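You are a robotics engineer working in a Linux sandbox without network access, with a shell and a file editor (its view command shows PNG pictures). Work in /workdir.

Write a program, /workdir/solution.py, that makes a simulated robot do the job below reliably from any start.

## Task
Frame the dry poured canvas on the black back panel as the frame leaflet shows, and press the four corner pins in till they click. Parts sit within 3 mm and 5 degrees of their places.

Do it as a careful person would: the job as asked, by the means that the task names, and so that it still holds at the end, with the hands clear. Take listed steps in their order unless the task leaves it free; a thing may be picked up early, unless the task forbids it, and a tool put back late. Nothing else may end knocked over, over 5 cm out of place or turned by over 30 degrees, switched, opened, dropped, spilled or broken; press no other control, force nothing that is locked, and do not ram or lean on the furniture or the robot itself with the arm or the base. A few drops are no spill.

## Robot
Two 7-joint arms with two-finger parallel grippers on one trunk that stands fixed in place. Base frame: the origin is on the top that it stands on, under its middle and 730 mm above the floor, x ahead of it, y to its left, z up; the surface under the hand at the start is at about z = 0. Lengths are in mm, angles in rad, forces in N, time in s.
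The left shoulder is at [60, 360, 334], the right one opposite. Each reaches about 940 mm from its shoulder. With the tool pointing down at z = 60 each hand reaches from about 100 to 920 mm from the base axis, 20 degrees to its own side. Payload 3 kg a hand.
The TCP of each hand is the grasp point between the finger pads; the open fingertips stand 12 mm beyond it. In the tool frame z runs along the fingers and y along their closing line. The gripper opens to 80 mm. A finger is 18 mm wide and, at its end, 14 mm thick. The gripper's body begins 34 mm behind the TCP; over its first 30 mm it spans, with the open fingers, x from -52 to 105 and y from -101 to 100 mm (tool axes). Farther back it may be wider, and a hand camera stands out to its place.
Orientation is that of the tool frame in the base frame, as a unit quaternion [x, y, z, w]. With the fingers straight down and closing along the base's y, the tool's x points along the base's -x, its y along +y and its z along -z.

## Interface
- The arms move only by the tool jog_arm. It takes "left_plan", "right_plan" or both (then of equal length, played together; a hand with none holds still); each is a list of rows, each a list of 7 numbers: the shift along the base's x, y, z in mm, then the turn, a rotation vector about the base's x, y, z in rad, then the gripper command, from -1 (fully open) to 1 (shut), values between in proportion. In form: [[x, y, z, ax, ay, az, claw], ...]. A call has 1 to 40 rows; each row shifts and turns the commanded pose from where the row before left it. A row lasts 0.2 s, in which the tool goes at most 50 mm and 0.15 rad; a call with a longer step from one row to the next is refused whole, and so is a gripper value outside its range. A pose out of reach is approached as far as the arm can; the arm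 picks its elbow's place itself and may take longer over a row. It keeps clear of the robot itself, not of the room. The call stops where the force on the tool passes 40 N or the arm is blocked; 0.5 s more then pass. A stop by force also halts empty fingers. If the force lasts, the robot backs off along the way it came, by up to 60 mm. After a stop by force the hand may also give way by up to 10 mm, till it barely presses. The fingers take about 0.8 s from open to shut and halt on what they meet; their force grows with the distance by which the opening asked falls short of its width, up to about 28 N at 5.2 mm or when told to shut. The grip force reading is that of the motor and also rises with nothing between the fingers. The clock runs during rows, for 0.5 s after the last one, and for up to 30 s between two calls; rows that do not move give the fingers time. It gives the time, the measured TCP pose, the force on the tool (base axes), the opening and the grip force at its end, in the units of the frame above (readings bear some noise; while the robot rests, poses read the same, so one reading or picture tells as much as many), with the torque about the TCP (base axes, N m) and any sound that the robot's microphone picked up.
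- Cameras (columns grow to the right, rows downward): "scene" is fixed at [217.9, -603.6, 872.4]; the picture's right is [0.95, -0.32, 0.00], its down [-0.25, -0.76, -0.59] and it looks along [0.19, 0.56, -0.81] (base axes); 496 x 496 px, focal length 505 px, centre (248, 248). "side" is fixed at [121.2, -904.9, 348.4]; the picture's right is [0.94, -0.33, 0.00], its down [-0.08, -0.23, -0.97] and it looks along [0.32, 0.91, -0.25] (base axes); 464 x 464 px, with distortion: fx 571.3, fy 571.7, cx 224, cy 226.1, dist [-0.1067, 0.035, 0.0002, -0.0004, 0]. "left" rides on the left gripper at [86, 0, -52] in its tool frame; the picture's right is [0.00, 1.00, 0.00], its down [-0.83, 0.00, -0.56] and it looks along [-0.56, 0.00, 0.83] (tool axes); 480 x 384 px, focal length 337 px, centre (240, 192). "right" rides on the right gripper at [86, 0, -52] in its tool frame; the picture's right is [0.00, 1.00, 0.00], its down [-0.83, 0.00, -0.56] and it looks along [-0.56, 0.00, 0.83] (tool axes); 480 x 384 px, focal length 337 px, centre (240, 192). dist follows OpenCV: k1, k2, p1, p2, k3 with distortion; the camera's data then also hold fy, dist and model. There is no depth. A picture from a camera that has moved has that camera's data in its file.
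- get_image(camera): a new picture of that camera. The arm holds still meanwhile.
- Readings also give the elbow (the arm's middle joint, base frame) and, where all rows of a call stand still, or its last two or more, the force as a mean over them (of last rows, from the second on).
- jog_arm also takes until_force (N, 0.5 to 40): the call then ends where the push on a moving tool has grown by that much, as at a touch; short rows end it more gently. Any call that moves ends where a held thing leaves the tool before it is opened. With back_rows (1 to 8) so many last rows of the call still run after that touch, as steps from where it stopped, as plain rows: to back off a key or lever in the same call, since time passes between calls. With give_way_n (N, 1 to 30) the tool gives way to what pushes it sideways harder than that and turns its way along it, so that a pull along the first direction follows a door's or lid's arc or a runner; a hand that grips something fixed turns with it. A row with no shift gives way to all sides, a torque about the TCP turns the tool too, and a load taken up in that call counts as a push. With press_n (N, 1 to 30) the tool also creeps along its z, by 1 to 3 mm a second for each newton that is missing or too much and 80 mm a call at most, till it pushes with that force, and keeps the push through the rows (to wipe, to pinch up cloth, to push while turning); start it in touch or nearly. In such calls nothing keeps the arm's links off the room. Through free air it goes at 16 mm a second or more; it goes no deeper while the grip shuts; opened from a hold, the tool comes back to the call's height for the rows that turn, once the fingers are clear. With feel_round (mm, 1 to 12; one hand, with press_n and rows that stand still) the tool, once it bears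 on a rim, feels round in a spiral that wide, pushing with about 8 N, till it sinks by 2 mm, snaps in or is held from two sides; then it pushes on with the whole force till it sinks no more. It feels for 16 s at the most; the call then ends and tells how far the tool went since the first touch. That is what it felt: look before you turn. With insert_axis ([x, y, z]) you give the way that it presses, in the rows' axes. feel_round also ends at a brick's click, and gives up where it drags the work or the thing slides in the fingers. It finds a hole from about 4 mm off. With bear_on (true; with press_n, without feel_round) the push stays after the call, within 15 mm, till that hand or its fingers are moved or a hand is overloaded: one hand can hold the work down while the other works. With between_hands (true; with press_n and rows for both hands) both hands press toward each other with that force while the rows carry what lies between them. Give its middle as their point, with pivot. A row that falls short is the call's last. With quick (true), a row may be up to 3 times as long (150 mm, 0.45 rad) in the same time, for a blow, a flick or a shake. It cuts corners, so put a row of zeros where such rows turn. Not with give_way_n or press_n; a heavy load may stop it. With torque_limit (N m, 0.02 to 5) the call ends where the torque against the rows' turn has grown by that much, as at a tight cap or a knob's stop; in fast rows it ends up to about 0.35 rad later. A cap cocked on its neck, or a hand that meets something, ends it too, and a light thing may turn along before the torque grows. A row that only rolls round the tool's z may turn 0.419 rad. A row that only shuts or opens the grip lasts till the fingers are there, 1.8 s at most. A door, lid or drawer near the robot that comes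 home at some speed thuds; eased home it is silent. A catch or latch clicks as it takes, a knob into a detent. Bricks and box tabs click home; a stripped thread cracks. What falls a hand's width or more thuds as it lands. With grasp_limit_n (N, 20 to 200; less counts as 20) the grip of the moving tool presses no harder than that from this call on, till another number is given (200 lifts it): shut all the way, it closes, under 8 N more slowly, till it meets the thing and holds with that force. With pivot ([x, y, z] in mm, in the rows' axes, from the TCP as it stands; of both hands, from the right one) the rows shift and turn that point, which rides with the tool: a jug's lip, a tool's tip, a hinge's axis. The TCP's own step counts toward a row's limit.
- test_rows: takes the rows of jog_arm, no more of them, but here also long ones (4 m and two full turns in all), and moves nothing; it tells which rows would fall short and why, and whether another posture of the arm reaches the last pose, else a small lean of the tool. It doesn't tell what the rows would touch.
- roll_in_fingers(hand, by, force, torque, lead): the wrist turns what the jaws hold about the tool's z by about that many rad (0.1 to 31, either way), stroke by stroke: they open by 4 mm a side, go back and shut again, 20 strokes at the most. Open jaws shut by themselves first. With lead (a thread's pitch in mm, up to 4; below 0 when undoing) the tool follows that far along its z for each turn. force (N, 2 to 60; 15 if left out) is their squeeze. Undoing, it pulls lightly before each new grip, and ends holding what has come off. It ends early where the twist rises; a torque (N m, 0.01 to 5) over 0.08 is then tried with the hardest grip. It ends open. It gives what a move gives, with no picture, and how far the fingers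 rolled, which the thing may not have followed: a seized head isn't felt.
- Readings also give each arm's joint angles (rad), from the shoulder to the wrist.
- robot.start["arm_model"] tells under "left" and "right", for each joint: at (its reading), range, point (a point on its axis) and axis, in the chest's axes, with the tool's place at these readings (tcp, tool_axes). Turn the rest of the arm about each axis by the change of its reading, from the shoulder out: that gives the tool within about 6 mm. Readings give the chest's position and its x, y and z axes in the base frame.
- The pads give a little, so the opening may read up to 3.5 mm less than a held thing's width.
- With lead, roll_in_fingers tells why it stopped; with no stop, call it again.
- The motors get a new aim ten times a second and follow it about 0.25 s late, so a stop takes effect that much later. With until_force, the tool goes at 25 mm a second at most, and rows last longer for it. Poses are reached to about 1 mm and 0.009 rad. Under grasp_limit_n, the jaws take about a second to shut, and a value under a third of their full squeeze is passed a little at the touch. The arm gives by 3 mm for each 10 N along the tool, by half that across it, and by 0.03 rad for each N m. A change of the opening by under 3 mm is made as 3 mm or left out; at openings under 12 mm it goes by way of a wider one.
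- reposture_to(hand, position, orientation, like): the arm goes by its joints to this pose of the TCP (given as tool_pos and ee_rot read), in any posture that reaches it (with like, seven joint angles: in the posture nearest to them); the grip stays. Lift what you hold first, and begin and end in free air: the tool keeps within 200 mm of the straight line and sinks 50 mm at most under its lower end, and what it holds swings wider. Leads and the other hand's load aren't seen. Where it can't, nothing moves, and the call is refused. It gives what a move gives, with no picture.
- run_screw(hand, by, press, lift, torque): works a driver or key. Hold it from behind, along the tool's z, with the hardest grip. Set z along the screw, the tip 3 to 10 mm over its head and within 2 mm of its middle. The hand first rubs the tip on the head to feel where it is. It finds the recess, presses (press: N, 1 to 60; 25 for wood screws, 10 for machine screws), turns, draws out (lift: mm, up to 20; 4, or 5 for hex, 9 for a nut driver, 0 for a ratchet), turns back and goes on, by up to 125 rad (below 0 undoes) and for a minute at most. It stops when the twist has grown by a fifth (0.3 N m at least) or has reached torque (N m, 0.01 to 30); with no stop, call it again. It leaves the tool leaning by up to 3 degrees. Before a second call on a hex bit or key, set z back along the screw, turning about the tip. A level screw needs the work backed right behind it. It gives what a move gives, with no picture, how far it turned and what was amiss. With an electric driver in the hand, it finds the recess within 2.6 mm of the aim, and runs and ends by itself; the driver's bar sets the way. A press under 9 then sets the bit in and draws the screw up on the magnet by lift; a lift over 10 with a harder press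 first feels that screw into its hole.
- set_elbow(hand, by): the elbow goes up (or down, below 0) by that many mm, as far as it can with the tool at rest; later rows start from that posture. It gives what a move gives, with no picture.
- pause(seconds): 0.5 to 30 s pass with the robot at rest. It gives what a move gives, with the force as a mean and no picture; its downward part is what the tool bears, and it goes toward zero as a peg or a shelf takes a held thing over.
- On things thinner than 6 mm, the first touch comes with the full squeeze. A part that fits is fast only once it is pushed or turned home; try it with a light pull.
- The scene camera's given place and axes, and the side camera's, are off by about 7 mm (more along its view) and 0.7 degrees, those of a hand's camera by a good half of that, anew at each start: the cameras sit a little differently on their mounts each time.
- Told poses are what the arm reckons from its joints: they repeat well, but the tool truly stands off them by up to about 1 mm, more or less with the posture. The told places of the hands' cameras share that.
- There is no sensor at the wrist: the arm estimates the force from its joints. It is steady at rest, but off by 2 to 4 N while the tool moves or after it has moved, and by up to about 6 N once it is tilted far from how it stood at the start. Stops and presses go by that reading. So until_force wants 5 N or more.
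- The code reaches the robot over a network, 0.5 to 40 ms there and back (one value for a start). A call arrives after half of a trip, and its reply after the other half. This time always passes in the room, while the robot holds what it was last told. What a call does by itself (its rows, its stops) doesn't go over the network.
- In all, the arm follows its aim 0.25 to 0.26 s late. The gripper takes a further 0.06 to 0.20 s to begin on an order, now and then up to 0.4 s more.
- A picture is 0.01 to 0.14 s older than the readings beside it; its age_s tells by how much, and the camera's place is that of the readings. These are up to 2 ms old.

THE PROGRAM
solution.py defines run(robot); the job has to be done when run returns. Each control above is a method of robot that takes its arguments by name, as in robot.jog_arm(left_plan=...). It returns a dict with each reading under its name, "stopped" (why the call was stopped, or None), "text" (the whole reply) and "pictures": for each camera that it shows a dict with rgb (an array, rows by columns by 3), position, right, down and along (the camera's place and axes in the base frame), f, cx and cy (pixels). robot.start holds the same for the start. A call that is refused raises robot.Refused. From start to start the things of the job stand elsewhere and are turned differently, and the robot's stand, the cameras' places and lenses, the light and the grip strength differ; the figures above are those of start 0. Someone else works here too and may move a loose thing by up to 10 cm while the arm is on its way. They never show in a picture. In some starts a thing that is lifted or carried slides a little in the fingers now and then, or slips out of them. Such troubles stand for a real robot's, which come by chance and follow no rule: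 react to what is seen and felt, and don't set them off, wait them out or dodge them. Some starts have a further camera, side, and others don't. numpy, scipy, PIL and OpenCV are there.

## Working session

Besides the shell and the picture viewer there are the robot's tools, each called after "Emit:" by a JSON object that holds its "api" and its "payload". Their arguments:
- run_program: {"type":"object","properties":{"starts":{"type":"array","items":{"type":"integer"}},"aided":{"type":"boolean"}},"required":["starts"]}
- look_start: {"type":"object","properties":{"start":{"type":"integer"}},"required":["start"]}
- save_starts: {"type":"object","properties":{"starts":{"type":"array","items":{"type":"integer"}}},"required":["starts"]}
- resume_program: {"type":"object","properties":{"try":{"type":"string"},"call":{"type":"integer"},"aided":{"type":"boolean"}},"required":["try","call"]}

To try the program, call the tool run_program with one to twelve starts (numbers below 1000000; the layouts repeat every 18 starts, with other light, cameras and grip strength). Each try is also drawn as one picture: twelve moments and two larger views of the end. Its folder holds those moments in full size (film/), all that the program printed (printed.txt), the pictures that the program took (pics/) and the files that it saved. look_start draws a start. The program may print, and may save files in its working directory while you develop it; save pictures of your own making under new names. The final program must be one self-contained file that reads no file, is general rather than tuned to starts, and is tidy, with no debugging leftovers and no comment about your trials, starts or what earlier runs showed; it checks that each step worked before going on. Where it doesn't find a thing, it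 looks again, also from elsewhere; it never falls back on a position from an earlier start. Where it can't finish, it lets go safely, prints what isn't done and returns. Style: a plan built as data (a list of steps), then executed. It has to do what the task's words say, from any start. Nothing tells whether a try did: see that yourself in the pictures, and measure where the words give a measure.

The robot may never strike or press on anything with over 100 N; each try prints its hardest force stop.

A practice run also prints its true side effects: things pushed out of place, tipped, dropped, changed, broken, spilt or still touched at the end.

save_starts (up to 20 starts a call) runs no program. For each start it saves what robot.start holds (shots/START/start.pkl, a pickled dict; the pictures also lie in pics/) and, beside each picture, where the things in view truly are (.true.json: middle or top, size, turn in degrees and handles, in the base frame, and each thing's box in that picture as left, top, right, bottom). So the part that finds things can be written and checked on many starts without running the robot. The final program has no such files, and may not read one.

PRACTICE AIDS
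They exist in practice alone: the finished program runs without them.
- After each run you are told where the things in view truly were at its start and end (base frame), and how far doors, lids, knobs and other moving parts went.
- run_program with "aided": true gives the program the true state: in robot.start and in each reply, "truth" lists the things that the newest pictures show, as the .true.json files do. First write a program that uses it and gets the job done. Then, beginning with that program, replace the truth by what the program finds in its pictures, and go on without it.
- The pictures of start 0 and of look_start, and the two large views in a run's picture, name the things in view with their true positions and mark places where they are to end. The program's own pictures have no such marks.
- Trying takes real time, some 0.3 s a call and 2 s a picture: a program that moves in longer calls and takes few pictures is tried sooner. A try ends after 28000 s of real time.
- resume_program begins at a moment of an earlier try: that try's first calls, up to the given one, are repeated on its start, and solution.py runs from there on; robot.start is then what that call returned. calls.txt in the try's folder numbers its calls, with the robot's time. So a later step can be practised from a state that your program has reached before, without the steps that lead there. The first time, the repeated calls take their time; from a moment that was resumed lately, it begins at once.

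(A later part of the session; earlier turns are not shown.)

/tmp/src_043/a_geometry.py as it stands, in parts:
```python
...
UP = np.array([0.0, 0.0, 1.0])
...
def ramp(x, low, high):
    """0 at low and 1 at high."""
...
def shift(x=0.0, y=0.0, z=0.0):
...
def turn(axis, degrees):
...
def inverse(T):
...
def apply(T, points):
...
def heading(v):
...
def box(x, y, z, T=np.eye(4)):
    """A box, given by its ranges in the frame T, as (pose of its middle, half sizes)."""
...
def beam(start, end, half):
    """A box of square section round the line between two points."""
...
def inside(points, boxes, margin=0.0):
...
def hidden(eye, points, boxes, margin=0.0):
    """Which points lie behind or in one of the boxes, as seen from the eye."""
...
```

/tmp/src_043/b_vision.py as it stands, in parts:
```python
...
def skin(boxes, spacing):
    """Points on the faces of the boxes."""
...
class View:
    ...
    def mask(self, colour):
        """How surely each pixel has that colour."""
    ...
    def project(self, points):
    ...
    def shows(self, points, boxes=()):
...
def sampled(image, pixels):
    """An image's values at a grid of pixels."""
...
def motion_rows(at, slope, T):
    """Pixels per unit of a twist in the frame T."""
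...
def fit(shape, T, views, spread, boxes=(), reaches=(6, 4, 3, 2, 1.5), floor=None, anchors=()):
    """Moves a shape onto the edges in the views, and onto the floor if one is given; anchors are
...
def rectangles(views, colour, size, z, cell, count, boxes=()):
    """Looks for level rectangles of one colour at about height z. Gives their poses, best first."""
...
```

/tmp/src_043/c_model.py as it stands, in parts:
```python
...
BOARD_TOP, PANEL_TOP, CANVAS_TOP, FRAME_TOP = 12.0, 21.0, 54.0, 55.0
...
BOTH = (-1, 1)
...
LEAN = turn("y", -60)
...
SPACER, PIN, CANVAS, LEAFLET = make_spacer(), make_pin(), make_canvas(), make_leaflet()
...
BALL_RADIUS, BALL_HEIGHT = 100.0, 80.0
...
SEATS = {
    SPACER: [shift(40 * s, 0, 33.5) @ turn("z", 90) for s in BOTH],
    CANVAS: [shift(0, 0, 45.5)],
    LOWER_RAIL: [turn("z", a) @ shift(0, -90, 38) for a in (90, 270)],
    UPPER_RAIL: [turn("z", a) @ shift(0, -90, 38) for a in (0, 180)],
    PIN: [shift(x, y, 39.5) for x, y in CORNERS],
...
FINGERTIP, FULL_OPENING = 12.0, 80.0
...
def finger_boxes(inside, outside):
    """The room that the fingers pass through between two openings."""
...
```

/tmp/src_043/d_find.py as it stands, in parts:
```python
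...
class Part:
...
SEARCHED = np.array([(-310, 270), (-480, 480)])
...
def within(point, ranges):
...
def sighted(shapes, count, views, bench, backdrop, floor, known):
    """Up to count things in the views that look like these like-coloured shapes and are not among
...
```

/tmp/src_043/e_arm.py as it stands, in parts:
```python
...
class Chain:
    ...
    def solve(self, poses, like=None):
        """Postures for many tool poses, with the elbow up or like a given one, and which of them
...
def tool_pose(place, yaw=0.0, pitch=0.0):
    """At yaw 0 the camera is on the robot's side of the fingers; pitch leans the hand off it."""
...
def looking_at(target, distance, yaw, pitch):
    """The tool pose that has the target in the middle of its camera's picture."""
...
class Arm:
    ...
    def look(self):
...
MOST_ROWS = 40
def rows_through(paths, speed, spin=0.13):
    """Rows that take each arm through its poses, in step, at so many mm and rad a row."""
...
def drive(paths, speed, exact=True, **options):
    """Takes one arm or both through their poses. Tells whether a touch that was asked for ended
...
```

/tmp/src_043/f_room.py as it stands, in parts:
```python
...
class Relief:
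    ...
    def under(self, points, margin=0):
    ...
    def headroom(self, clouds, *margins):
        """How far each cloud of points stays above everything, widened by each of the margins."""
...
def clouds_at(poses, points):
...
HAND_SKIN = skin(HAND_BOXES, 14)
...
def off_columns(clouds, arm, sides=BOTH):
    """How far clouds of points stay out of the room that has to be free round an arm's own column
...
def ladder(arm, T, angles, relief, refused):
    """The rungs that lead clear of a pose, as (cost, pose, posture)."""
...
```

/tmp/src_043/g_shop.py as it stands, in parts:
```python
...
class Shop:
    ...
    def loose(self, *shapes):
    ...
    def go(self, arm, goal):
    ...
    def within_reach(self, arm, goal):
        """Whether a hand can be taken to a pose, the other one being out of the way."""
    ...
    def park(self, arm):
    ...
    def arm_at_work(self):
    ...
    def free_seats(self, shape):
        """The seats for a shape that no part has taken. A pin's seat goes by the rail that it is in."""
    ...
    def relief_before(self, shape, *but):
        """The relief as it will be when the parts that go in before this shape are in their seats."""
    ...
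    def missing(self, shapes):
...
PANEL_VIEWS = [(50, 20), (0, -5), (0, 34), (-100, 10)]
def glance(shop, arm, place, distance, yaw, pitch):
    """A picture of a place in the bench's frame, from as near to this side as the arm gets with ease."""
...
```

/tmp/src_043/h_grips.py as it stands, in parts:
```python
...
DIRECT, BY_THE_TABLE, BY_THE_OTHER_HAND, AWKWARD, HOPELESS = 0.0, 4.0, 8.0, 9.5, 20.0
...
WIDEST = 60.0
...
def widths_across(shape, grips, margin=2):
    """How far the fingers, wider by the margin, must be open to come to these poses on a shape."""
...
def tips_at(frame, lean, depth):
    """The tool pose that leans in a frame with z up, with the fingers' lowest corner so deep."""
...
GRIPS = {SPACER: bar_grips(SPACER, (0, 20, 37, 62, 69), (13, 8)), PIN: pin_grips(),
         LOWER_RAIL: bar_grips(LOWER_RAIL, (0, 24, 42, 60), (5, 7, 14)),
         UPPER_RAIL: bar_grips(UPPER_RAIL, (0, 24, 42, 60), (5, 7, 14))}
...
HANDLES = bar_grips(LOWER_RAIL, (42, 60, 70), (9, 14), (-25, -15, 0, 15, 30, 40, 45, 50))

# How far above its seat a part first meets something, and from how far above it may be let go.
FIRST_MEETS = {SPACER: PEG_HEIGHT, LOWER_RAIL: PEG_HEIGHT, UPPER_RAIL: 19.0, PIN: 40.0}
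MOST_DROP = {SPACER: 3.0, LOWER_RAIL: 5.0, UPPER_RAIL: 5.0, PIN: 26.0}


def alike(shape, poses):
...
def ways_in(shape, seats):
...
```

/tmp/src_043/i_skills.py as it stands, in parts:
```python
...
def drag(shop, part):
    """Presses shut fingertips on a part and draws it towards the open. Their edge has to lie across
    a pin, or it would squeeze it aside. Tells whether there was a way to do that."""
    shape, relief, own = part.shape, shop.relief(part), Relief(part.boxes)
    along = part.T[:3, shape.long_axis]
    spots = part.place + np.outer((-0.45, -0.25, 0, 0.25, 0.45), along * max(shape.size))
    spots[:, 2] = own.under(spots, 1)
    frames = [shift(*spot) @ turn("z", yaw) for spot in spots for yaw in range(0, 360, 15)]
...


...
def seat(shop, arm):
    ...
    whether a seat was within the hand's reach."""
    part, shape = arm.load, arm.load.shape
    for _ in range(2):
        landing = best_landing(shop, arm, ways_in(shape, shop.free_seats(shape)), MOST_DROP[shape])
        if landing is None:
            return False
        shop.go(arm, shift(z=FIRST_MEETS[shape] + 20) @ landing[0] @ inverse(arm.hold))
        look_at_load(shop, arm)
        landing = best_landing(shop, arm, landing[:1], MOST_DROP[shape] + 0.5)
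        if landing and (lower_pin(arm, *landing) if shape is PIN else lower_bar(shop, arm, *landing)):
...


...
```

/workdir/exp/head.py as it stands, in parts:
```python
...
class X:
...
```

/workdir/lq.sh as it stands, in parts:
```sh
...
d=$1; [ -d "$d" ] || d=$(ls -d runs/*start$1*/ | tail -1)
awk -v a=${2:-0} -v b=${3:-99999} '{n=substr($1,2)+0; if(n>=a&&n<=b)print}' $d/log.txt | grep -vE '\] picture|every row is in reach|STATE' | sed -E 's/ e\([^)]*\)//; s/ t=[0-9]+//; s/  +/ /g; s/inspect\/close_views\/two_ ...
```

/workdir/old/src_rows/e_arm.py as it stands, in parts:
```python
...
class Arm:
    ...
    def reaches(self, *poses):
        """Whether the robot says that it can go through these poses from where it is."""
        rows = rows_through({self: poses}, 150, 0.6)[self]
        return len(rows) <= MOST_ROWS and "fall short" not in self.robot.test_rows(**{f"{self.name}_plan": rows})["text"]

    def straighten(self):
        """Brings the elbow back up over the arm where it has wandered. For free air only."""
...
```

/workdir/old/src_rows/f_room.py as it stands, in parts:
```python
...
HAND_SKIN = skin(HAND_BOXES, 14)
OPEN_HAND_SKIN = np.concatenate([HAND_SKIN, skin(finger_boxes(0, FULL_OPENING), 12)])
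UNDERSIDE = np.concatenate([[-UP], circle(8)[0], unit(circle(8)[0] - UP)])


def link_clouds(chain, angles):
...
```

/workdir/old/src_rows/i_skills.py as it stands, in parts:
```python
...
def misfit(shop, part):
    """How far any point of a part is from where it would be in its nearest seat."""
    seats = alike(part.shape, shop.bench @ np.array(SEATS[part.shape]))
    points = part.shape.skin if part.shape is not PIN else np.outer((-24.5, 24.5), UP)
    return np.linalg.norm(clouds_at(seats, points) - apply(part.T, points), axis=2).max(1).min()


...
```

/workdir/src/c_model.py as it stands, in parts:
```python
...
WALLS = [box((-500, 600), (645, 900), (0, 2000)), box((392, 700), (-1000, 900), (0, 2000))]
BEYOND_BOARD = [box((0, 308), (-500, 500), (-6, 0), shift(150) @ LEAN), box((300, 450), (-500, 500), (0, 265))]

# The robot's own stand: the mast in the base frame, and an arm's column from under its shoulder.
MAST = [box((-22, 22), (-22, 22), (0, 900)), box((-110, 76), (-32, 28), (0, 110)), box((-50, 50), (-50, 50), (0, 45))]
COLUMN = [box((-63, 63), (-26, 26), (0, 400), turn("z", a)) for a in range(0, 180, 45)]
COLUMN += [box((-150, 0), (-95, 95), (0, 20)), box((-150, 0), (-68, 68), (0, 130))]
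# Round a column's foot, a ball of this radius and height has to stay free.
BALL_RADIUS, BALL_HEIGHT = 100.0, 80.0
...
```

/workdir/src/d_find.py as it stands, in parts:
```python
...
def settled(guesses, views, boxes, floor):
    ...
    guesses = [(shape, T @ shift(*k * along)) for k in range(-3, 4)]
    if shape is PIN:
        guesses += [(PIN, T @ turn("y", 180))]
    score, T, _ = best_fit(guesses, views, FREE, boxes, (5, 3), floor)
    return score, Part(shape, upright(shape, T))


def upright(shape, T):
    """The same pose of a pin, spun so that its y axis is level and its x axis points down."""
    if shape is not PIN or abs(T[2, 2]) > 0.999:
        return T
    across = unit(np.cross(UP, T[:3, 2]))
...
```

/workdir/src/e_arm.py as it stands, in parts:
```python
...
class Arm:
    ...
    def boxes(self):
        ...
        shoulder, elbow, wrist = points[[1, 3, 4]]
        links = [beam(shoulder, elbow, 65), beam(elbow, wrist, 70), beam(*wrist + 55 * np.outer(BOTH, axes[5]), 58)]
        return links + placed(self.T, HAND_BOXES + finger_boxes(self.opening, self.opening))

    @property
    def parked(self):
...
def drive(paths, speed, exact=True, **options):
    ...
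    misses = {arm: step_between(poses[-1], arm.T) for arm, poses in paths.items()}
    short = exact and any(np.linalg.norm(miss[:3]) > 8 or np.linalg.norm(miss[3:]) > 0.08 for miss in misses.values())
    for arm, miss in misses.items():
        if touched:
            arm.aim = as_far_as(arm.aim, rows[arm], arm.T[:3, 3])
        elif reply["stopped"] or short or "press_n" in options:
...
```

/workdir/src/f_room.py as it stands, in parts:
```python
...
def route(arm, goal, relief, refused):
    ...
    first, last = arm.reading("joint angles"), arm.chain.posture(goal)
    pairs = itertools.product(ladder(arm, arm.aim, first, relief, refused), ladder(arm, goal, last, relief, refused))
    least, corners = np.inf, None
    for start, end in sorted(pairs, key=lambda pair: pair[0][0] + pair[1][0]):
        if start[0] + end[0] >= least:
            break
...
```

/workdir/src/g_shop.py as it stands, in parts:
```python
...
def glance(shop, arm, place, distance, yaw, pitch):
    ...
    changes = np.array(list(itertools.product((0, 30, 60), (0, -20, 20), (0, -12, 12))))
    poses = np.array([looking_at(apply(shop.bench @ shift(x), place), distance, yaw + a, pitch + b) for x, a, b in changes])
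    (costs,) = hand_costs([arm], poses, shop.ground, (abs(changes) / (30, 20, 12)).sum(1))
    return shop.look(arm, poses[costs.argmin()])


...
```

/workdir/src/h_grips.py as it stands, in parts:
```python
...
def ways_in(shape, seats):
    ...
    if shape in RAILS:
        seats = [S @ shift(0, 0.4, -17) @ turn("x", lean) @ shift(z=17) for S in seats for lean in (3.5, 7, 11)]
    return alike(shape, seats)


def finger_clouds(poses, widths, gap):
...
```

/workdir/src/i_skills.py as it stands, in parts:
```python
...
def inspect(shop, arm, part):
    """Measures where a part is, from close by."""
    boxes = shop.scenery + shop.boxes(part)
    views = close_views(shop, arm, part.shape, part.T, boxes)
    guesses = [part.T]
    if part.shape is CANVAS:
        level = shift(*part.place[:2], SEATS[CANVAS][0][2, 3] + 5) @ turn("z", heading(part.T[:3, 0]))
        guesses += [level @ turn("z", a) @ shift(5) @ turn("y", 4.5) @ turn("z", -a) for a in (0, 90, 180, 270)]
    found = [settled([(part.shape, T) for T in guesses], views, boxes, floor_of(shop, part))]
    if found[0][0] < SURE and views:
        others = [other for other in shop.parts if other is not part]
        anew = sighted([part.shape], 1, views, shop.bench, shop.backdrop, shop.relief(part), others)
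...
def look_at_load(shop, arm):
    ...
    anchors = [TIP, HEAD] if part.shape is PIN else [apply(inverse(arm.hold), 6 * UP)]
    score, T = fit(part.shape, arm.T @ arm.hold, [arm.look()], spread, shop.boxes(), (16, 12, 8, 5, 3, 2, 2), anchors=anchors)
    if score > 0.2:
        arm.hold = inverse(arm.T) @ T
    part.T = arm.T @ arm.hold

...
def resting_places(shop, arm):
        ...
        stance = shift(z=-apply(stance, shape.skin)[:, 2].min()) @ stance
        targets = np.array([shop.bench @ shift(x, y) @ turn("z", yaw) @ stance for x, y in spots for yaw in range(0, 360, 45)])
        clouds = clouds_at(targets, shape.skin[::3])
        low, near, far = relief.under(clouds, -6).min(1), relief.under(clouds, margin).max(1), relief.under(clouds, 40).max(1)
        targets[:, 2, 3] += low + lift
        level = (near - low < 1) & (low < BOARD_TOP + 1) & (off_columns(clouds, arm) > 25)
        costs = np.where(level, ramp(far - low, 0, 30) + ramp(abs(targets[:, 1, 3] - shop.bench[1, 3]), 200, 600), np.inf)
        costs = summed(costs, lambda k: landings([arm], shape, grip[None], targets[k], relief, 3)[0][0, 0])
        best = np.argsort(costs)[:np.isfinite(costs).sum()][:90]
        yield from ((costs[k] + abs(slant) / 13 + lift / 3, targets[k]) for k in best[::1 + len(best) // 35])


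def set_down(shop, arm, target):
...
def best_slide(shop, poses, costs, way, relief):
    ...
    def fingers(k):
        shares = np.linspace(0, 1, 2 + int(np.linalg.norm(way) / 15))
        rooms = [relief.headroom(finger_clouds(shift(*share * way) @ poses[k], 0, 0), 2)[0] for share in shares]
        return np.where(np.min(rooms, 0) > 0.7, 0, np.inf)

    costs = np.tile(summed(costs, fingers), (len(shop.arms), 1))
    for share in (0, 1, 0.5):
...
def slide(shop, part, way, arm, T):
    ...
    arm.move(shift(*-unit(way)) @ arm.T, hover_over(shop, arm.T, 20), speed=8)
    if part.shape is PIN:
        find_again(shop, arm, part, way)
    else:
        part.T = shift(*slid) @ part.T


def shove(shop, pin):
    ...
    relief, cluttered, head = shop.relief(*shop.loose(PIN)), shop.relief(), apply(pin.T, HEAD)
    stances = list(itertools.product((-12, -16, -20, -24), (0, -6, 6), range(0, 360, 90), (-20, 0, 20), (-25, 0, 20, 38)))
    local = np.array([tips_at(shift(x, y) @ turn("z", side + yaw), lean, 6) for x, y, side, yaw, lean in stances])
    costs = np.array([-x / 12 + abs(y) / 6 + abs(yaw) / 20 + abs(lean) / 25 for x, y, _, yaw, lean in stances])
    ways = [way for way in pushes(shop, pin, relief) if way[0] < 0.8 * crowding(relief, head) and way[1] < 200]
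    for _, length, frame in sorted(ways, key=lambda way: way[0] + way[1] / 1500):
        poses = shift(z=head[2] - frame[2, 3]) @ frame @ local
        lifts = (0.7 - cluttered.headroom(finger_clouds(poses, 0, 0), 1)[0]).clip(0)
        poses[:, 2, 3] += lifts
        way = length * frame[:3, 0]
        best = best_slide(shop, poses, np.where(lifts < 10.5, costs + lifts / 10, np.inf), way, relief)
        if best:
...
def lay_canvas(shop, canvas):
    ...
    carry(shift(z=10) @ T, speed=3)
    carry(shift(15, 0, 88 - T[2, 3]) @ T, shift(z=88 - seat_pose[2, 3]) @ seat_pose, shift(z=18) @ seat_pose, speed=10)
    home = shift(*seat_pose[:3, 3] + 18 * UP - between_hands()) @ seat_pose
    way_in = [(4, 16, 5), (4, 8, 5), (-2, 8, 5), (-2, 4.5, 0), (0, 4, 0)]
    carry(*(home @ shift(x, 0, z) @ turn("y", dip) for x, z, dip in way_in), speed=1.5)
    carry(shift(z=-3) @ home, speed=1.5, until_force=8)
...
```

```bash
cd /workdir; cat dry.py | head -80; cat py
```

```text
# kinematic dry run with perfect perception:  python3 dry.py L...
import time,sys
exec(open('/workdir/dev.py').read())
class DryRobot:
    class Refused(Exception): pass
    def __init__(s,shop): s.shop=shop; s.n=0
    def put(s,arm,q,T=None):
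        T=arm.chain.forward(q[None])[0][0] if T is None else T; n=arm.name
        return {n+'_joint angles':q,n+'_tool_pos':T[:3,3],n+'_ee_rot':Rotation.from_matrix(T[:3,:3]).as_quat(),'stopped':None}
    def jog_arm(s,**k):
        s.n+=1; r={}
        for arm in s.shop.arms:
            rows=k.get(arm.name+'_plan')
            if rows:
                T=arm.T
                for row in rows: T=stepped(T,np.array(row[:6]))
                q,ok=arm.chain.solve(T[None],arm.reading('joint angles'))
                if not ok[0]: LOG.append('rows beyond limits %s %s q%s'%(arm.name,T[:3,3].round(),q[0].round(1)))
                r.update(s.put(arm,q[0],T)); r[arm.name+'_gripper_width']=max(arm.gap,(20 if s.shop.other(arm).load else WIDTH[0]) if arm.gap==0 else 0)
        return r
    def reposture_to(s,hand,position,like,orientation):
        s.n+=1; arm=s.shop.left if hand=='left' else s.shop.right
        return s.put(arm,np.array(like),pose(Rotation.from_quat(orientation).as_matrix(),position))
    def test_rows(s,**k): s.n+=1; return {'text':'ok'}
WIDTH=[0]; LOG=[]
Arm.look=lambda s:None
def inspect(shop,arm,part):
    close_views(shop,arm,part.shape,part.T,shop.scenery+shop.boxes(part)); part.looks+=1
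    if part.shape is PIN and getattr(part,'laid',0): part.T=shift(*part.place[:2],shop.ground.under(part.place)+5.1)@turn('z',heading(part.T[:3,2]))@LYING
_let=let_go
def let_go(shop,arm): p=_let(shop,arm); p.laid=sys._getframe(1).f_code.co_name=='set_down'; return p
def last_look(*a): pass
def look_at_load(shop,arm): arm.load.T=arm.T@arm.hold
def edge_in(arm,t): return t
def looks_seated(*a): return True
def feel_in(arm,goal,offsets,rim,depth,force): arm.move(shift(z=depth)@goal); return True
_take=take
def take(shop,pick):
    WIDTH[0]=widths_across(pick.part.shape,pick.square[None])[0]; LOG.append('PICK %s %s %s'%(pick.part.shape.name,apply(inverse(shop.bench),pick.part.place).round(),desc(pick))); _take(shop,pick)
_slide=slide
def slide(shop,part,way,arm,T):
    LOG.append('SLIDE %s %s %s way %s %s tips %s z %s y %s'%(sys._getframe(1).f_code.co_name,part.shape.name,apply(inverse(shop.bench),part.place).round(),way[:2].round(),arm.name,apply(inverse(shop.bench)@T,(0,0,12)).round(),T[:3,2].round(1),T[:3,1].round(1)))
    _slide(shop,part,way,arm,T)
def find_again(shop,arm,pin,way):
    for p in [p for p in shop.loose(PIN) if p is pin or math.dist(p.place,pin.place+unit(way)*50)<20]: p.T=shift(*way)@p.T
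_sweep=sweep
def sweep(shop,pin):
    a=pin.place; r=_sweep(shop,pin); LOG.append('SWEEP %s %s -> %s'%(r,apply(inverse(shop.bench),a).round(),apply(inverse(shop.bench),pin.place).round())); return r
_press=press_pin
def press_pin(shop,pin):
    try: _press(shop,pin)
    except Trouble as t:
        if 'its hole' not in str(t): raise
        shop.parts.append(pin)
    pin.seated=True; pin.T=nearest_seat(shop,pin)
def lay_canvas(shop,canvas):
    T=shift(*canvas.place)@turn('z',(heading(canvas.T[:3,0])+45)%90-45)
    for arm in shop.arms: arm.gap=80
    shop.park(shop.right)
    for arm in shop.arms[::-1]: shop.travel(arm,shift(z=45)@T@tool_pose((0,90*arm.side,5.5),-90*arm.side))
    canvas.T=shop.free_seats(CANVAS)[0]
    drive({arm:[shift(z=60)@canvas.T@tool_pose((0,98*arm.side,5.5),-90*arm.side)] for arm in shop.arms},30)
    for arm in shop.arms: shop.park(arm)
_route=route; STAT=[]
def route(arm,goal,relief,refused):
    t=time.time(); c=_route(arm,goal,relief,refused); qs=[arm.reading('joint angles')]+[q for _,q in c]
    rooms=[room_along(arm,postures_between(a,b),relief,2).min() for a,b in zip(qs,qs[1:])]
    via=max([q[3]*(q[1]<-0.4) for q in qs[1:-1]],default=0); STAT.append((len(c),time.time()-t))
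    if min(rooms)<5 or via>2.75: LOG.append('  route %s %s -> %s rooms %s via q3 %.2f'%(arm.name,arm.aim[:3,3].round(),[T[:3,3].round().tolist() for T,_ in c],np.round(rooms),via))
    return c
_p=print
def print(*a):
    LOG.append('SAYS '+keep('s')+a[0]+' goals %s'%[x.goal[:3,3].round().tolist() for x in SHOP.arms])
    if sum(l.startswith('SAYS') for l in LOG)>3: raise KeyboardInterrupt
def snap(shop): return dict(parts=[(p.shape.name,p.T.copy(),p.seated) for p in shop.parts],readings={k:v for k,v in shop.readings.items() if k.startswith(('left_','right_'))},arms=[(a.aim,a.gap,a.goal,list(a.shunned),a.hold,shop.parts.index(a.load) if a.load else None) for a in shop.arms])
def restore(L,k):
    global SHOP,CUR
    s=pickle.load(open(f'/tmp/dry{L}.pkl','rb'))[k]; SHOP=shop=world(L); N={x.name:x for x in SEATS}; shop.parts=[]; CUR=None
    for n,T,seated in s['parts']: shop.parts.append(Part(N[n],T)); shop.parts[-1].seated=seated
    shop.readings.update(s['readings']); shop.robot=R=DryRobot(shop)
#!/bin/bash
cd /workdir; PYTHONPATH=/workdir:/tmp:$PYTHONPATH python3 "$@"
```

```bash
mkdir -p /tmp/t; cat > /tmp/t/tidy.py <<'EOF'
import sys
E={}
def r(f,a,b,text): E.setdefault(f,[]).append((a,b,text.strip('\n')))
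r('b_vision',325,326,'''
        cosine, sine = (gy * gy - gx * gx).sum(2) / energy, -2 * (gx * gy).sum(2) / energy
        filled = sampled(view.mask(colour), pixels)
        sums += seen[..., None] * np.dstack([cosine, sine, filled, np.ones_like(energy)])
''')
r('c_model',100,100,'''
BEYOND_BOARD = [box((0, 308), (-500, 500), (-6, 0), shift(150) @ LEAN),
                box((300, 450), (-500, 500), (0, 265))]
''')
r('c_model',103,103,'''
MAST = [box((-22, 22), (-22, 22), (0, 900)), box((-110, 76), (-32, 28), (0, 110)),
        box((-50, 50), (-50, 50), (0, 45))]
''')
r('d_find',60,60,'''
            rows[:, k:k + 6] = -motion_rows(at, slope, view.camera)
            rows[:, -6:] = motion_rows(at, slope, bench)
''')
r('d_find',149,153,'''
    if shape is PIN:
        size, z, cell = (46, 6), 15, 1
    else:
        size, z, cell = shape.size[:2], 58 if shape is CANVAS else 7 + shape.size[2], 2
        for top in rectangles(views, shape.colour, size, z, cell, 2 * count + 3, blinds):
            yield top, min(views, key=lambda view: np.linalg.norm(view.eye - top[:3, 3]))
    ranked = [[(top, view) for top in rectangles([view], shape.colour, size, z, cell, count + 3, blinds)]
              for view in views]
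''')
r('d_find',171,172,'''
        claimed = blinds + [b for part in sure for b in part.boxes]
        if (within(apply(inverse(bench), top[:3, 3])[:2], SEARCHED)
                and hidden(view.eye, spine, claimed, 3).mean() < 0.5):
''')
r('e_arm',66,67,'''
        strays = abs(angles - first)
        plain = (strays[:, 2] < 0.4) & (strays[:, 4] < 0.7 + 2 * angles[:, 5].clip(0, 0.7))
        return angles, plain & (abs(error).max(1) < 0.7) & (abs(excess).max(1) < 0.01)
''')
r('e_arm',71,71,'''
        near = np.array([shift(x, 0, z) @ T for x, z in ((0, 0), (0, -25), (0, -50), (40, 0))])
        nearby, reached = self.solve(near)
''')
r('e_arm',128,128,'''
        links = [beam(shoulder, elbow, 65), beam(elbow, wrist, 70),
                 beam(*wrist + 55 * np.outer(BOTH, axes[5]), 58)]
''')
r('e_arm',152,152,'''
        rows = rows_through({self: poses}, 150, 0.6)[self]
        return self.robot.test_rows(**{f"{self.name}_plan": rows})["text"]
''')
r('e_arm',219,220,'''
        plans = {f"{arm.name}_plan": rows[arm][k:k + MOST_ROWS] for arm in paths}
        try:
            reply = first.robot.jog_arm(**plans, **options)
''')
r('e_arm',228,228,'''
    short = exact and any(np.linalg.norm(miss[:3]) > 8 or np.linalg.norm(miss[3:]) > 0.08
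                          for miss in misses.values())
''')
r('e_arm',239,239,'''
        kind = Trouble if reply["stopped"] and "blocked" not in why else Blocked
        raise kind(f"the {first.name} arm stopped short ({why})")
''')
r('f_room',55,55,'''
OPEN_HAND_SKIN = np.concatenate([HAND_SKIN, skin(finger_boxes(0, FULL_OPENING), 12)])
SLIM_HAND_SKIN = np.concatenate([HAND_SKIN, skin(finger_boxes(0, 45), 12)])
''')
r('f_room',77,77,'''
    columns = [arm.chain.shoulder[:2] * (1, side) for side in sides]
    away = np.min([np.linalg.norm(clouds[..., :2] - column, axis=2) for column in columns], 0)
''')
r('f_room',88,88,'''
    off_mast = np.linalg.norm(links[..., :2], axis=2).min(1)
    cost += ramp(abs(angles[:, 5]), 0.3, 0.05) + 3 * ramp(off_mast, 120, 50)
''')
r('f_room',115,115,'''
    hand_skin = OPEN_HAND_SKIN if arm.gap > 45 else SLIM_HAND_SKIN
    hand = np.array(relief.headroom(clouds_at(tools, hand_skin), *margins))
''')
r('f_room',140,140,'''
    pairs = itertools.product(ladder(arm, arm.aim, first, relief, refused),
                              ladder(arm, goal, last, relief, refused))
''')
r('f_room',150,150,'''
            least = cost
            corners = [rung[1:] for rung, T in ((start, arm.aim), (end, goal)) if (rung[1] != T).any()]
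''')
r('g_shop',116,116,'''
                found = sighted(shapes, self.missing(shapes), views, self.bench, self.backdrop,
                                self.relief(), self.parts)
                for score, part in found:
''')
r('g_shop',130,130,'''
    poses = np.array([looking_at(apply(shop.bench @ shift(x), place), distance, yaw + a, pitch + b)
                      for x, a, b in changes])
''')
r('g_shop',149,151,'''
        for yaw, pitch in PANEL_VIEWS:
            of_panel.append(glance(shop, arm, PANEL_TOP * UP, 240, yaw * arm.side, pitch))
        of_leaflet.append(shop.look(arm, tool_pose(apply(shop.bench, (40, 70 * arm.side, 320)))))
        for y in (100, 230, 355):
            of_board.append(glance(shop, arm, (0, y * arm.side, 0), 345, -90 * arm.side, 34))
''')
r('h_grips',26,26,'''
        kept = (column[widths < WIDEST] for column in (*columns, widths))
        self.poses, self.rows, self.costs, self.skews, self.widths = kept
''')
r('h_grips',64,64,'''
            cost = cost + 0.5 * (depth < 12) + (depth < 6)
            rows.append((G, apply(top, (0, 0, -depth / 2)), cost, detour, 40))
''')
r('h_grips',75,79,'''
    leans = (-55, -45, -35, -20, 0, 12, 24, 32, 39, 45, 52, 60, 70, 80, 90)
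    for lean, flip in itertools.product(leans, (0, 180)):
        frame = shift(*head) @ turn("y", 90 + lean) @ turn("z", flip)
        detour = DIRECT if lean > 20 and not flip else BY_THE_TABLE
        for x, z in ((0, 6.5), (0, 9), (0, 10.5), (-3.7, 7.9), (3.7, 7.9), (-5, 9), (5, 9)):
            cost = 0.1 * abs(x) + 0.15 * (z - 6.5)
            rows.append((frame @ shift(-x, 0, -z), head, cost, detour, 20))
''')
r('h_grips',85,85,'''
        cost = 1.2 + abs(aside) / 8 + abs(lean) / 48
        rows.append((frame @ shift(aside, 0, -FINGERTIP - 3.6), head, cost, BY_THE_TABLE, 10))
''')
r('h_grips',103,103,'''
    spins = np.array([turn("z", a) for a in range(0, 360, {PIN: 15, CANVAS: 90}.get(shape, 180))])
''')
r('h_grips',111,111,'''
        seats = [S @ shift(0, 0.4, -17) @ turn("x", lean) @ shift(z=17)
                 for S in seats for lean in (3.5, 7, 11)]
''')
r('h_grips',176,176,'''
    rows, widths, skews, own_costs = (np.tile(column, len(spins))
                                      for column in (grips.rows, grips.widths, grips.skews, grips.costs))
''')
r('h_grips',191,191,'''
            targets = ways_in(part.shape, seats)
            onward, _ = landings(arms, part.shape, grips.square[new], targets, relief, MOST_DROP[part.shape])
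''')
r('i_skills',50,50,'''
            central = np.linalg.norm(view.project(spots) - view.centre, axis=1) < 170
            odds[view.shows(spots, boxes) & central] *= 0.35
''')
r('i_skills',71,71,'''
    seats = alike(part.shape, shop.bench @ np.array(SEATS[part.shape]))
    return min(seats, key=lambda S: apart(part.shape, S, part.T))
''')
r('i_skills',90,90,'''
        guesses += [level @ turn("z", a) @ shift(5) @ turn("y", 4.5) @ turn("z", -a)
                    for a in (0, 90, 180, 270)]
''')
r('i_skills',105,105,'''
    views, boxes = [arm.look() for arm in arms], shop.scenery + shop.boxes(part)
    steep = abs(part.T[2, :3]) > 0.7
''')
r('i_skills',120,120,'''
    score, T = fit(part.shape, arm.T @ arm.hold, [arm.look()], spread, shop.boxes(),
                   (16, 12, 8, 5, 3, 2, 2), anchors=anchors)
''')
r('i_skills',189,194,'''
        targets = np.array([shop.bench @ shift(x, y) @ turn("z", yaw) @ stance
                            for x, y in spots for yaw in range(0, 360, 45)])
        clouds = clouds_at(targets, shape.skin[::3])
        low = relief.under(clouds, -6).min(1)
        near, far = relief.under(clouds, margin).max(1), relief.under(clouds, 40).max(1)
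        targets[:, 2, 3] += low + lift
        level = (near - low < 1) & (low < BOARD_TOP + 1) & (off_columns(clouds, arm) > 25)
        aside = abs(targets[:, 1, 3] - shop.bench[1, 3])
        costs = np.where(level, ramp(far - low, 0, 30) + ramp(aside, 200, 600), np.inf)
''')
r('i_skills',218,218,'''
            later = pick_cost(shop.arms, Part(shape, T), shop.free_seats(shape), relief, most)
            options.append((cost + later, T))
''')
r('i_skills',295,300,'''
        tip_cover = past_tip - swings_out * math.hypot(ahead, aside)
        cover = beyond if ahead > 4 * abs(aside) else min(beyond, tip_cover)
        if slope > 0.55 or cover < 8 or beyond * slope > 11.5:
            continue
        dip = math.degrees(math.atan(slope))
        blade = shift(0, side * beyond, 0.5) @ turn("z", 90 * side) @ turn("y", dip) @ shift(-100, 0, 17)
        poses = np.array([frame @ shift(x) @ blade for x in np.linspace(behind, length - 17, 2 + length // 20)])
        away = np.linalg.norm(clouds_at(poses, LOWER_RAIL.skin)[:, :, None] - balls, axis=3)
        if away.min() > BALL_RADIUS + 1.5:
'''.replace('''poses = np.array([frame @ shift(x) @ blade for x in np.linspace(behind, length - 17, 2 + length // 20)])''','''stations = np.linspace(behind, length - 17, 2 + length // 20)
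        poses = np.array([frame @ shift(x) @ blade for x in stations])'''))
r('i_skills',334,343,'''
    grips = HANDLES.square[(HANDLES.detours == DIRECT) & (HANDLES.square[:, 0, 3] < 0)]
    widths, shallowness = widths_across(LOWER_RAIL, grips), ramp(grips[:, 2, 3], 18, 22)
    relief, ends = shop.relief(pin), [(rail, turn("z", a)) for rail in shop.loose(LOWER_RAIL) for a in (0, 180)]
    taking = np.array([pick_costs(shop.arms, rail.T @ spin @ grips, widths, shop.relief(rail))
                       for rail, spin in ends])
    for _, poses, way in strokes(shop, pin) if ends else ():
        holding = [hand_costs(shop.arms, T @ grips, relief) for T in poses[[0, len(poses) // 2, -1]]]
        costs = taking + shallowness + np.max(holding, 0)
        for e, a, g in zip(*np.unravel_index(np.argsort(costs, None)[:4], costs.shape)):
            (rail, spin), arm = ends[e], shop.arms[a]
            stops = (rail.T @ spin, poses[0], poses[-1])
            if costs[e, a, g] < 8 and all(shop.within_reach(arm, T @ grips[g]) for T in stops):
                grip = spin @ grips[g]
                pick = Pick(costs[e, a, g], rail, arm, grip, grip, widths[g], BY_THE_TABLE)
'''.replace('''relief, ends = shop.relief(pin), [(rail''','''relief = shop.relief(pin)
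    ends = [(rail'''))
r('i_skills',354,354,'''
        rooms = [relief.headroom(finger_clouds(shift(*share * way) @ poses[k], 0, 0), 2)[0]
                 for share in shares]
''')
r('i_skills',359,359,'''
        ruled_out = np.where(costs.min(0) < np.inf, 0, np.inf)
        costs += hand_costs(shop.arms, shift(*share * way) @ poses, relief, ruled_out) / 3
''')
r('i_skills',390,393,'''
    stances = list(itertools.product((-12, -16, -20, -24), (0, -6, 6), range(0, 360, 90), (-20, 0, 20),
                                     (-25, 0, 20, 38)))
    local = np.array([tips_at(shift(x, y) @ turn("z", side + yaw), lean, 6)
                      for x, y, side, yaw, lean in stances])
    costs = np.array([-x / 12 + abs(y) / 6 + abs(yaw) / 20 + abs(lean) / 25
                      for x, y, _, yaw, lean in stances])
    now = crowding(relief, head)
    ways = [way for way in pushes(shop, pin, relief) if way[0] < 0.8 * now and way[1] < 200]
''')
r('i_skills',417,418,'''
    costs = np.where(on_top & steady, 3 * (1 + poses[:, 2, 2]), np.inf)
    for way in ways_out(shop, part, relief):
        best = best_slide(shop, poses, costs, way, relief)
''')
r('i_skills',431,435,'''
    grips = GRIPS[part.shape].square[GRIPS[part.shape].detours < BY_THE_OTHER_HAND]
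    grips = [G for G in grips
             if not any(inside(apply(G @ shift(z=z), hand), taken, 5).any() for z in (0, -20, -40))]
    ahead = 90 * giver.side * np.sign(own[0, 3])
    stances = itertools.product((350, 420), (-70, 0, 70), (-25, 0, 25), (35, 45, 55))
    places = np.array([shift(x, y, 300) @ turn("z", ahead + yaw) @ turn("x", math.copysign(roll, -own[1, 2]))
                       for x, y, yaw, roll in stances])
''')
r('i_skills',443,443,'''
        (there,) = hand_costs([arm], poses, relief)
        return hand_costs([arm], aside(arm, poses), relief, there).reshape(len(places), -1)
''')
r('i_skills',449,449,'''
    p, g = np.unravel_index(costs.argmin(), costs.shape)
    place, grip = places[p], grips[g]
''')
r('i_skills',475,475,'''
    ways = np.c_[lengthwise * np.sin(2.4 * k), crosswise * np.cos(2.4 * k), 0 * k]
    return np.sqrt(k / np.pi)[:, None] * ways
''')
r('i_skills',515,515,'''
        moved = shift(x + 80, 0, z - 17) @ turn("y", dip) @ shift(-80, 0, 17)
        return frame @ moved @ inverse(frame) @ outside
''')
r('i_skills',568,568,'''
    idle = [[arm is not shop.arm_at_work()] for arm in shop.arms]
    costs = hand_costs(shop.arms, poses, shop.relief(pin)) + idle
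''')
r('i_skills',615,615,'''
    carry(shift(15, 0, 88 - T[2, 3]) @ T, shift(z=88 - seat_pose[2, 3]) @ seat_pose,
          shift(z=18) @ seat_pose, speed=10)
''')
r('i_skills',620,621,'''
    way_out = [(0, 0), (0, 25), (50, 80)]
    drive({arm: [shift(x, 8 * arm.side, z) @ arm.aim for x, z in way_out] for arm in holds}, 8)
''')
r('k_job',15,15,'''
    picks = itertools.islice(picks, 40)
    return next((pick for pick in picks if shop.within_reach(pick.arm, pick.part.T @ pick.grip)), None)
''')
r('k_job',22,22,'''
    if part.shape is PIN:
        pushing = [(sweep, 5.5), (shove, 5.5), (drag, HOPELESS)]
    else:
        pushing = [(drag, 5 + part.looks)]
''')
r('k_job',46,46,'''
    above = box((-100, 100), (-100, 100), (PANEL_TOP, 200), shop.bench)
    return inside(apply(part.T, part.shape.skin), [above]).any()
''')
r('k_job',68,68,'''
    in_the_way = [part for part in shop.loose(*SEATS) if on_panel(shop, part)]
    return easiest(shop, in_the_way or shop.loose(shape), shape)
''')
r('k_job',80,80,'''
        part.T = shift(*part.place[:2], nearest_seat(shop, part)[2, 3]) @ turn("z", heading(part.T[:3, 0]))
        part.seated = True
''')
r('k_job',127,127,'''
    tries = 4 * len(SEATS[shape]) + SPARE_TRIES
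    persist(shop, lambda: advance(shop, shape), lambda: not shop.free_seats(shape), tries)
''')
r('k_job',133,133,'''
    picks = picks_for(shop.arms, pin, shop.free_seats(PIN), shop.relief_before(PIN, pin), most)
    return first_within_reach(shop, picks)
''')
r('k_job',156,156,'''
    boxes = shop.scenery + shop.boxes(part)
    score, T = fit(part.shape, part.T, views, (2, 2, 2, 1, 1, 1), boxes, (4, 3, 2, 2))
''')
r('k_job',163,163,'''

    def look_over():
        views.extend(two_views(shop, shop.arm_at_work(), corners, 300, []))

    persist(shop, look_over, lambda: views, 4)
'''.replace('\n\n    def','\n@BLANK\n    def',1))
r('k_job',173,173,'''
    def park_both():
        for arm in shop.arms:
            shop.park(arm)

    persist(shop, park_both, lambda: all(arm.parked for arm in shop.arms), 4)
''')
for f,eds in E.items():
    p=f'/workdir/src/{f}.py'; L=open(f'/tmp/src_043/{f}.py').read().split('\n')
    for a,b,t in sorted(eds,reverse=True): L[a-1:b]=t.replace('@BLANK','').split('\n')
    open(p,'w').write('\n'.join(L))
EOF
cd /workdir; python3 /tmp/t/tidy.py; awk 'length>110{print FILENAME":"FNR": "$0}' src/*.py; cat src/[a-y]_*.py > /tmp/t/new.py; python3 -c "import ast;ast.parse(open('/tmp/t/new.py').read())"; diff -r /tmp/src_043 src | grep '^<' | awk 'length<=112' 
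```

```text
<                                              sampled(view.mask(colour), pixels), np.ones_like(energy)])
<     if shape is not PIN:
<         return angles, plain.all(1) & (abs(error).max(1) < 0.7) & (abs(excess).max(1) < 0.01)
<     grips = [G for G, detour in zip(GRIPS[part.shape].square, GRIPS[part.shape].detours)
<            for arm in holds}, 8)
```

```bash
cd /workdir; head -12 dev.py | cut -c1-200; sed -n 80,120p dry.py | cut -c1-220
```

```text
import pickle, glob, sys, os, time
for f in sorted(glob.glob('/workdir/src/[a-y]_*.py')):
    exec(compile(open(f).read(), f, 'exec'))
from PIL import Image
np.set_printoptions(precision=1,suppress=True,linewidth=200)
def overlay(view, items, scale=2, crop=None, boxes=()):
    im=cv2.resize(view.rgb.astype(np.uint8),None,fx=scale,fy=scale,interpolation=cv2.INTER_CUBIC)
    allp=[]
    for shape,T in items:
        at,px,n,_=view.drawn(shape,T,boxes); allp.append(px)
        for p in px: cv2.circle(im,tuple(np.round(((p+0.5)*scale-0.5)*16).astype(int)),12,(0,255,255),-1,cv2.LINE_AA,4)
    if crop is not None:
    shop.readings.update(s['readings']); shop.robot=R=DryRobot(shop)
    for a,v in zip(shop.arms,s['arms']): a.aim,a.gap,a.goal,a.shunned,a.hold,i=v; a.load=None if i is None else shop.parts[i]; a.robot=R
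    return shop
SNAPS=[]
def keep(tag):
    if CUR is not None: SNAPS.append(snap(SHOP)); pickle.dump(SNAPS,open(f'/tmp/dry{CUR}.pkl','wb')); return '#%d '%(len(SNAPS)-1)
    return ''
_adv=advance
def advance(shop,shape): LOG.append('PICKSTATE '+keep('a')); _adv(shop,shape)
def dry(L,verbose=False):
    global SHOP,CUR
    SHOP=shop=world(L); shop.robot=R=DryRobot(shop); LOG.clear(); STAT.clear(); SNAPS.clear(); t=time.time(); CUR=L
    for a in shop.arms: a.robot=R
    try:
        for st in PLAN[1:]: st.action(shop,*st.arguments)
        end='done'
    except (KeyboardInterrupt,Stuck,Trouble) as e: end='FAILED '+str(e)
    _p('L%d'%L,end,'picks',sum(l.startswith('PICK ') for l in LOG),'calls',R.n,'routes',len(STAT),'corners %.2f'%np.mean([s[0] for s in STAT]),'route cpu %.0f of %.0f'%(sum(s[1] for s in STAT),time.time()-t),flush=True)
    for l in dict.fromkeys(LOG):
        if verbose or not l.startswith('PICK'): _p('   ',l[:200])
    return shop
if __name__=='__main__':
    for L in sys.argv[1:]: dry(int(L),bool(os.environ.get('V')))
```

```bash
cd /workdir; sed -i "s#glob.glob('/workdir/src/\[a-y\]_\*.py')#glob.glob(os.environ.get('SRC','/workdir/src')+'/[a-y]_*.py')#" dev.py; head -2 dev.py; export OMP_NUM_THREADS=1 OPENBLAS_NUM_THREADS=1; (SRC=/tmp/src_043 V=1 ./py dry.py 11 4 > /tmp/t/old.txt 2>&1 &  V=1 ./py dry.py 11 4 > /tmp/t/new.txt 2>&1; wait); diff /tmp/t/old.txt /tmp/t/new.txt; wc -l /tmp/t/*.txt; grep -c 'SLIDE\|SWEEP' /tmp/t/new.txt
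```

```text
import pickle, glob, sys, os, time
for f in sorted(glob.glob(os.environ.get('SRC','/workdir/src')+'/[a-y]_*.py')):
1c1
< L11 FAILED  picks 2 calls 158 routes 33 corners 1.42 route cpu 11 of 28
---
> L11 FAILED  picks 2 calls 158 routes 33 corners 1.42 route cpu 11 of 27
16c16
< L4 done picks 14 calls 592 routes 104 corners 1.38 route cpu 39 of 144
---
> L4 done picks 14 calls 592 routes 104 corners 1.38 route cpu 36 of 138
  57 /tmp/t/new.txt
  57 /tmp/t/old.txt
 114 total
1
```

```bash
cd /workdir; head -16 /tmp/t/new.txt | cut -c1-170; cat > /tmp/t/e1.py <<'EOF'
from sub import sub
sub('src/i_skills.py',
'''    spots = part.place + np.outer((-0.45, -0.25, 0, 0.25, 0.45), along * max(shape.size))
''','''    reaches = np.clip(np.array([-0.45, -0.25, 0, 0.25, 0.45]) * max(shape.size), -72, 72)
    spots = part.place + np.outer(reaches, along)
''',
'''    """Presses shut fingertips on a part and draws it towards the open. Their edge has to lie across
    a pin, or it would squeeze it aside. Tells whether there was a way to do that."""''',
'''    """Presses shut fingertips on a part, short of a rail's holes, and draws it towards the open. Their
    edge has to lie across a pin, or it would squeeze it aside. Tells whether there was a way to do that."""''',
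'''    part, shape = arm.load, arm.load.shape
    for _ in range(2):
        landing = best_landing(shop, arm, ways_in(shape, shop.free_seats(shape)), MOST_DROP[shape])
''','''    part, shape = arm.load, arm.load.shape
    most_drop = MOST_DROP[shape] + HOLD_DOUBT
    for _ in range(2):
        landing = best_landing(shop, arm, ways_in(shape, shop.free_seats(shape)), most_drop)
''',
'''landing[:1], MOST_DROP[shape] + 0.5)''','''landing[:1], most_drop + 0.5)''')
sub('src/h_grips.py',
'''# How far above its seat a part first meets something, and from how far above it may be let go.
''','''# How far above its seat a part first meets something, from how far above it may be let go, and by
# how much its height in the fingers may be misjudged.
''',
'''UPPER_RAIL: 5.0, PIN: 26.0}
''','''UPPER_RAIL: 5.0, PIN: 26.0}
HOLD_DOUBT = 1.5
''')
EOF
./py /tmp/t/e1.py; awk 'length>110{print FILENAME":"FNR": "$0}' src/*.py
cat > /tmp/t/unused.py <<'EOF'
import ast,glob,re,collections
s=''.join(open(f).read() for f in sorted(glob.glob('/workdir/src/[a-y]_*.py')))
t=ast.parse(s); defs=set()
for n in ast.walk(t):
    if isinstance(n,(ast.FunctionDef,ast.ClassDef)): defs.add(n.name)
    if isinstance(n,ast.Name) and isinstance(n.ctx,ast.Store): defs.add(n.id)
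    if isinstance(n,ast.Attribute) and isinstance(n.ctx,ast.Store): defs.add(n.attr)
    if isinstance(n,ast.alias): defs.add(n.asname or n.name)
used=set(n.id for n in ast.walk(t) if isinstance(n,ast.Name) and isinstance(n.ctx,ast.Load))|set(n.attr for n in ast.walk(t) if isinstance(n,ast.Attribute) and isinstance(n.ctx,ast.Load))
print('never read:',sorted(defs-used))
for f in ast.walk(t):
    if isinstance(f,ast.FunctionDef):
        st={n.id for n in ast.walk(f) if isinstance(n,ast.Name) and isinstance(n.ctx,ast.Store)}|{a.arg for a in f.args.args}
        ld={n.id for n in ast.walk(f) if isinstance(n,ast.Name) and isinstance(n.ctx,ast.Load)}
        if st-ld-{'_','self'}: print(f.name,st-ld-{'_','self'})
EOF
python3 /tmp/t/unused.py
```

```text
L11 FAILED  picks 2 calls 158 routes 33 corners 1.42 route cpu 11 of 27
    PICKSTATE #0 
    PICK spacer [ -60. -280.   24.] L2.6(o37/p0 k0 d0.3)
    PICKSTATE #1 
    PICKSTATE #2 
    PICK spacer [-115. -280.   24.] L5.9(o59/p-30 k0 d0.2)
    PICKSTATE #3 
    PICKSTATE #4 
    SAYS #5 Trying again: the right arm has no clear way. goals [[362.0, -372.0, 101.0], [363.0, -192.0, 101.0]]
    PICKSTATE #6 
    SAYS #7 Trying again: the right arm has no clear way. goals [[362.0, -372.0, 101.0], [363.0, -192.0, 101.0]]
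    PICKSTATE #8 
    SAYS #9 Trying again: the right arm has no clear way. goals [[362.0, -372.0, 101.0], [363.0, -192.0, 101.0]]
    PICKSTATE #10 
    SAYS #11 Trying again: the right arm has no clear way. goals [[362.0, -372.0, 101.0], [363.0, -192.0, 101.0]]
L4 done picks 14 calls 592 routes 104 corners 1.38 route cpu 36 of 138
never read: ['CANVAS_TOP', '_', '__init__', 'angle_between', 'run']
black {'red', 'blue'}
```

```bash
cd /workdir; grep -h 'SAYS Trying' runs/0[34]*/log.txt | sed -E 's/^\[[0-9]+\] # SAYS Trying again: //; s/(left|right) /X /g; s/in row [0-9]+//; s/\(X hand\)//' | cut -c1-110 | sort | uniq -c | sort -rn
```

```text
     40 the X arm stopped short (out of reach).
     35 there is no way to take the pin.
     28 the X arm has no clear way.
     27 there is no way to take a pin.
     22 there is no room to lay down the spacer.
     17 the X arm stopped short (stopped : the held thing X the tool; the commanded pose is now the measured one).
     15 the X arm stopped short (stopped  : the held thing X the tool; the commanded pose is now the measured one).
     15 a pin is not where it was.
     11 the fingers missed a pin.
     10 a pin has been moved.
      6 the spacer has been moved.
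      6 a upper rail does not go into its seat.
      6 a spacer is not where it was.
      6 a pin does not go into its seat.
      4 there is no room to lay down a pin.
      4 the upper rail has been moved.
      4 the X arm stopped short (stopped  : the force on the tool passed its limit at 40 N (the readings are from afte
      3 there is no way to take a upper rail.
      3 the fingers missed the pin.
      3 the X arm finds no way.
      3 a upper rail has been moved.
      2 there is no way to take the spacer.
      2 the upper rail is not where it was.
      2 the lower rail has been moved.
      2 the fingers missed the upper rail.
      2 the X arm stopped short (stopped  : the arm was blocked (arm near the other arm); the commanded pose is now th
      2 a canvas has been moved.
      1 the lower rail does not go into its seat.
      1 the fingers met something beside the pin.
      1 the fingers met something beside a pin.
      1 the X arm stopped short (stopped : the force on the tool passed its limit at 40 N (the readings are from after
      1 the X arm stopped short (stopped  : the arm was blocked; the commanded pose is now the measured one).
      1 the X arm stopped short (stopped  : the arm was blocked (upper arm on something outside); the commanded pose i
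      1 the X arm stopped short (stopped  : the arm was blocked (forearm on something outside); the commanded pose is 
      1 a upper rail is not where it was.
      1 a lower rail is not where it was.
      1 a lower rail does not go into its seat.
      1 a canvas is not where it was.
```

```bash
cd /workdir; grep -l 'canvas has been moved\|canvas is not where' runs/0[34]*/log.txt; for f in $(grep -l 'canvas has been moved' runs/0[34]*/log.txt); do echo $f; grep -n 'canvas' $f | grep '#' | cut -c1-190 | head -12; done; grep -h 'has been moved' runs/04[0-4]*/log.txt -B1 | grep -v '^--' | cut -c1-170
```

```text
runs/033_start189/log.txt
runs/033_start193/log.txt
runs/033_start189/log.txt
78:[77] # sighted canvas 0.80 [  60.3 -280.    50.2] up 1.00 level 0
204:[172] # STATE canvas cpu 115 real 425
220:[187] # inspect canvas 0.72 [-0.1 -0.3  0.   0.2 -0.4  0. ] true-est [ 0.2 -0.6  0.8] tilt 0 at [  60.2 -280.2   50.2] misfit 286.9
234:[200] # last_look canvas 0.54 [ 0.5  1.3  0.  -0.   0.  -0.8] true-est [-0.3 -1.9  0.8] tilt 0
241:[206] # lay_canvas canvas 0.37 [ 0.   0.6 -0.6  0.5 -0.7  0.5] true-est [ 1.1 -1.5  0.1] tilt 0
253:[217] # STATE canvas cpu 120 real 467
265:[228] # inspect canvas 0.55 [ 1.2 -0.7  5.4 -0.4  3.4 -0.4] true-est [ 0.9 -1.2 -0.9] tilt 5 at [ 1.2 -0.7 50.9] misfit 10.5
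279:[241] # last_look canvas 0.29 [ 1.1 -0.5 -0.   0.   0.  -0.8] true-est [-0.2 -0.7 -0.8] tilt 5
280:[241] # SAYS Trying again: a canvas has been moved.
285:[245] # STATE canvas cpu 124 real 488
301:[260] # sighted canvas 0.50 [ 8.  -2.3 54.5] up 1.00 level 0
302:[260] # sighted canvas 0.50 [ 8.  -2.3 54.5] up 1.00 level 12
[131] # last_look spacer 0.00 [ 0.3 -0.4  0.   0.  -0.  -0.1] true-est [ 67.7 -14.1   1. ] tilt 0
[131] # SAYS Trying again: the spacer has been moved.
[77] # last_look spacer 0.04 [ 2.1  1.5  0.  -0.  -0.  -1.6] true-est [ 18.8 -21.1   0.8] tilt 0
[77] # SAYS Trying again: the spacer has been moved.
[104] # last_look spacer 0.05 [-2.1 -0.  -0.  -0.   0.   1.7] true-est [-1.9 38.1  0.4] tilt 0
[104] # SAYS Trying again: the spacer has been moved.
[82] # last_look spacer 0.00 [ 1.5  0.3 -0.   0.  -0.  -1.2] true-est [-50.5 -25.4   0.5] tilt 0
[82] # SAYS Trying again: the spacer has been moved.
[601] # last_look upper rail 0.29 [ 1.5 -0.5 -0.   0.   0.  -0.2] true-est [-5.6  1.1 -6.2] tilt 12
[601] # SAYS Trying again: the upper rail has been moved.
[76] # last_look spacer 0.05 [-4.5 -0.1  0.  -0.   0.   0.6] true-est [-9.4 57.3  0.3] tilt 0
[76] # SAYS Trying again: the spacer has been moved.
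[419] # last_look lower rail 0.00 [ 9.6  0.6  0.  -0.  -0.   0.3] true-est [-45.4 -45.1  -0. ] tilt 0
[419] # SAYS Trying again: the lower rail has been moved.
[555] # last_look upper rail 0.24 [-0.5  1.  -0.  -0.   0.  -0.1] true-est [-1.1  0.6  0.3] tilt 0
[555] # SAYS Trying again: the upper rail has been moved.
[126] # last_look spacer 0.13 [-1.5 -2.2 -0.  -0.   0.   0.8] true-est [-1.9  0.3 -0.8] tilt 15
[126] # SAYS Trying again: the spacer has been moved.
[699] # last_look upper rail 0.00 [ 0.9  0.1 -0.  -0.  -0.   1.2] true-est [-35.6 -89.7   0.2] tilt 0
[699] # SAYS Trying again: the upper rail has been moved.
```

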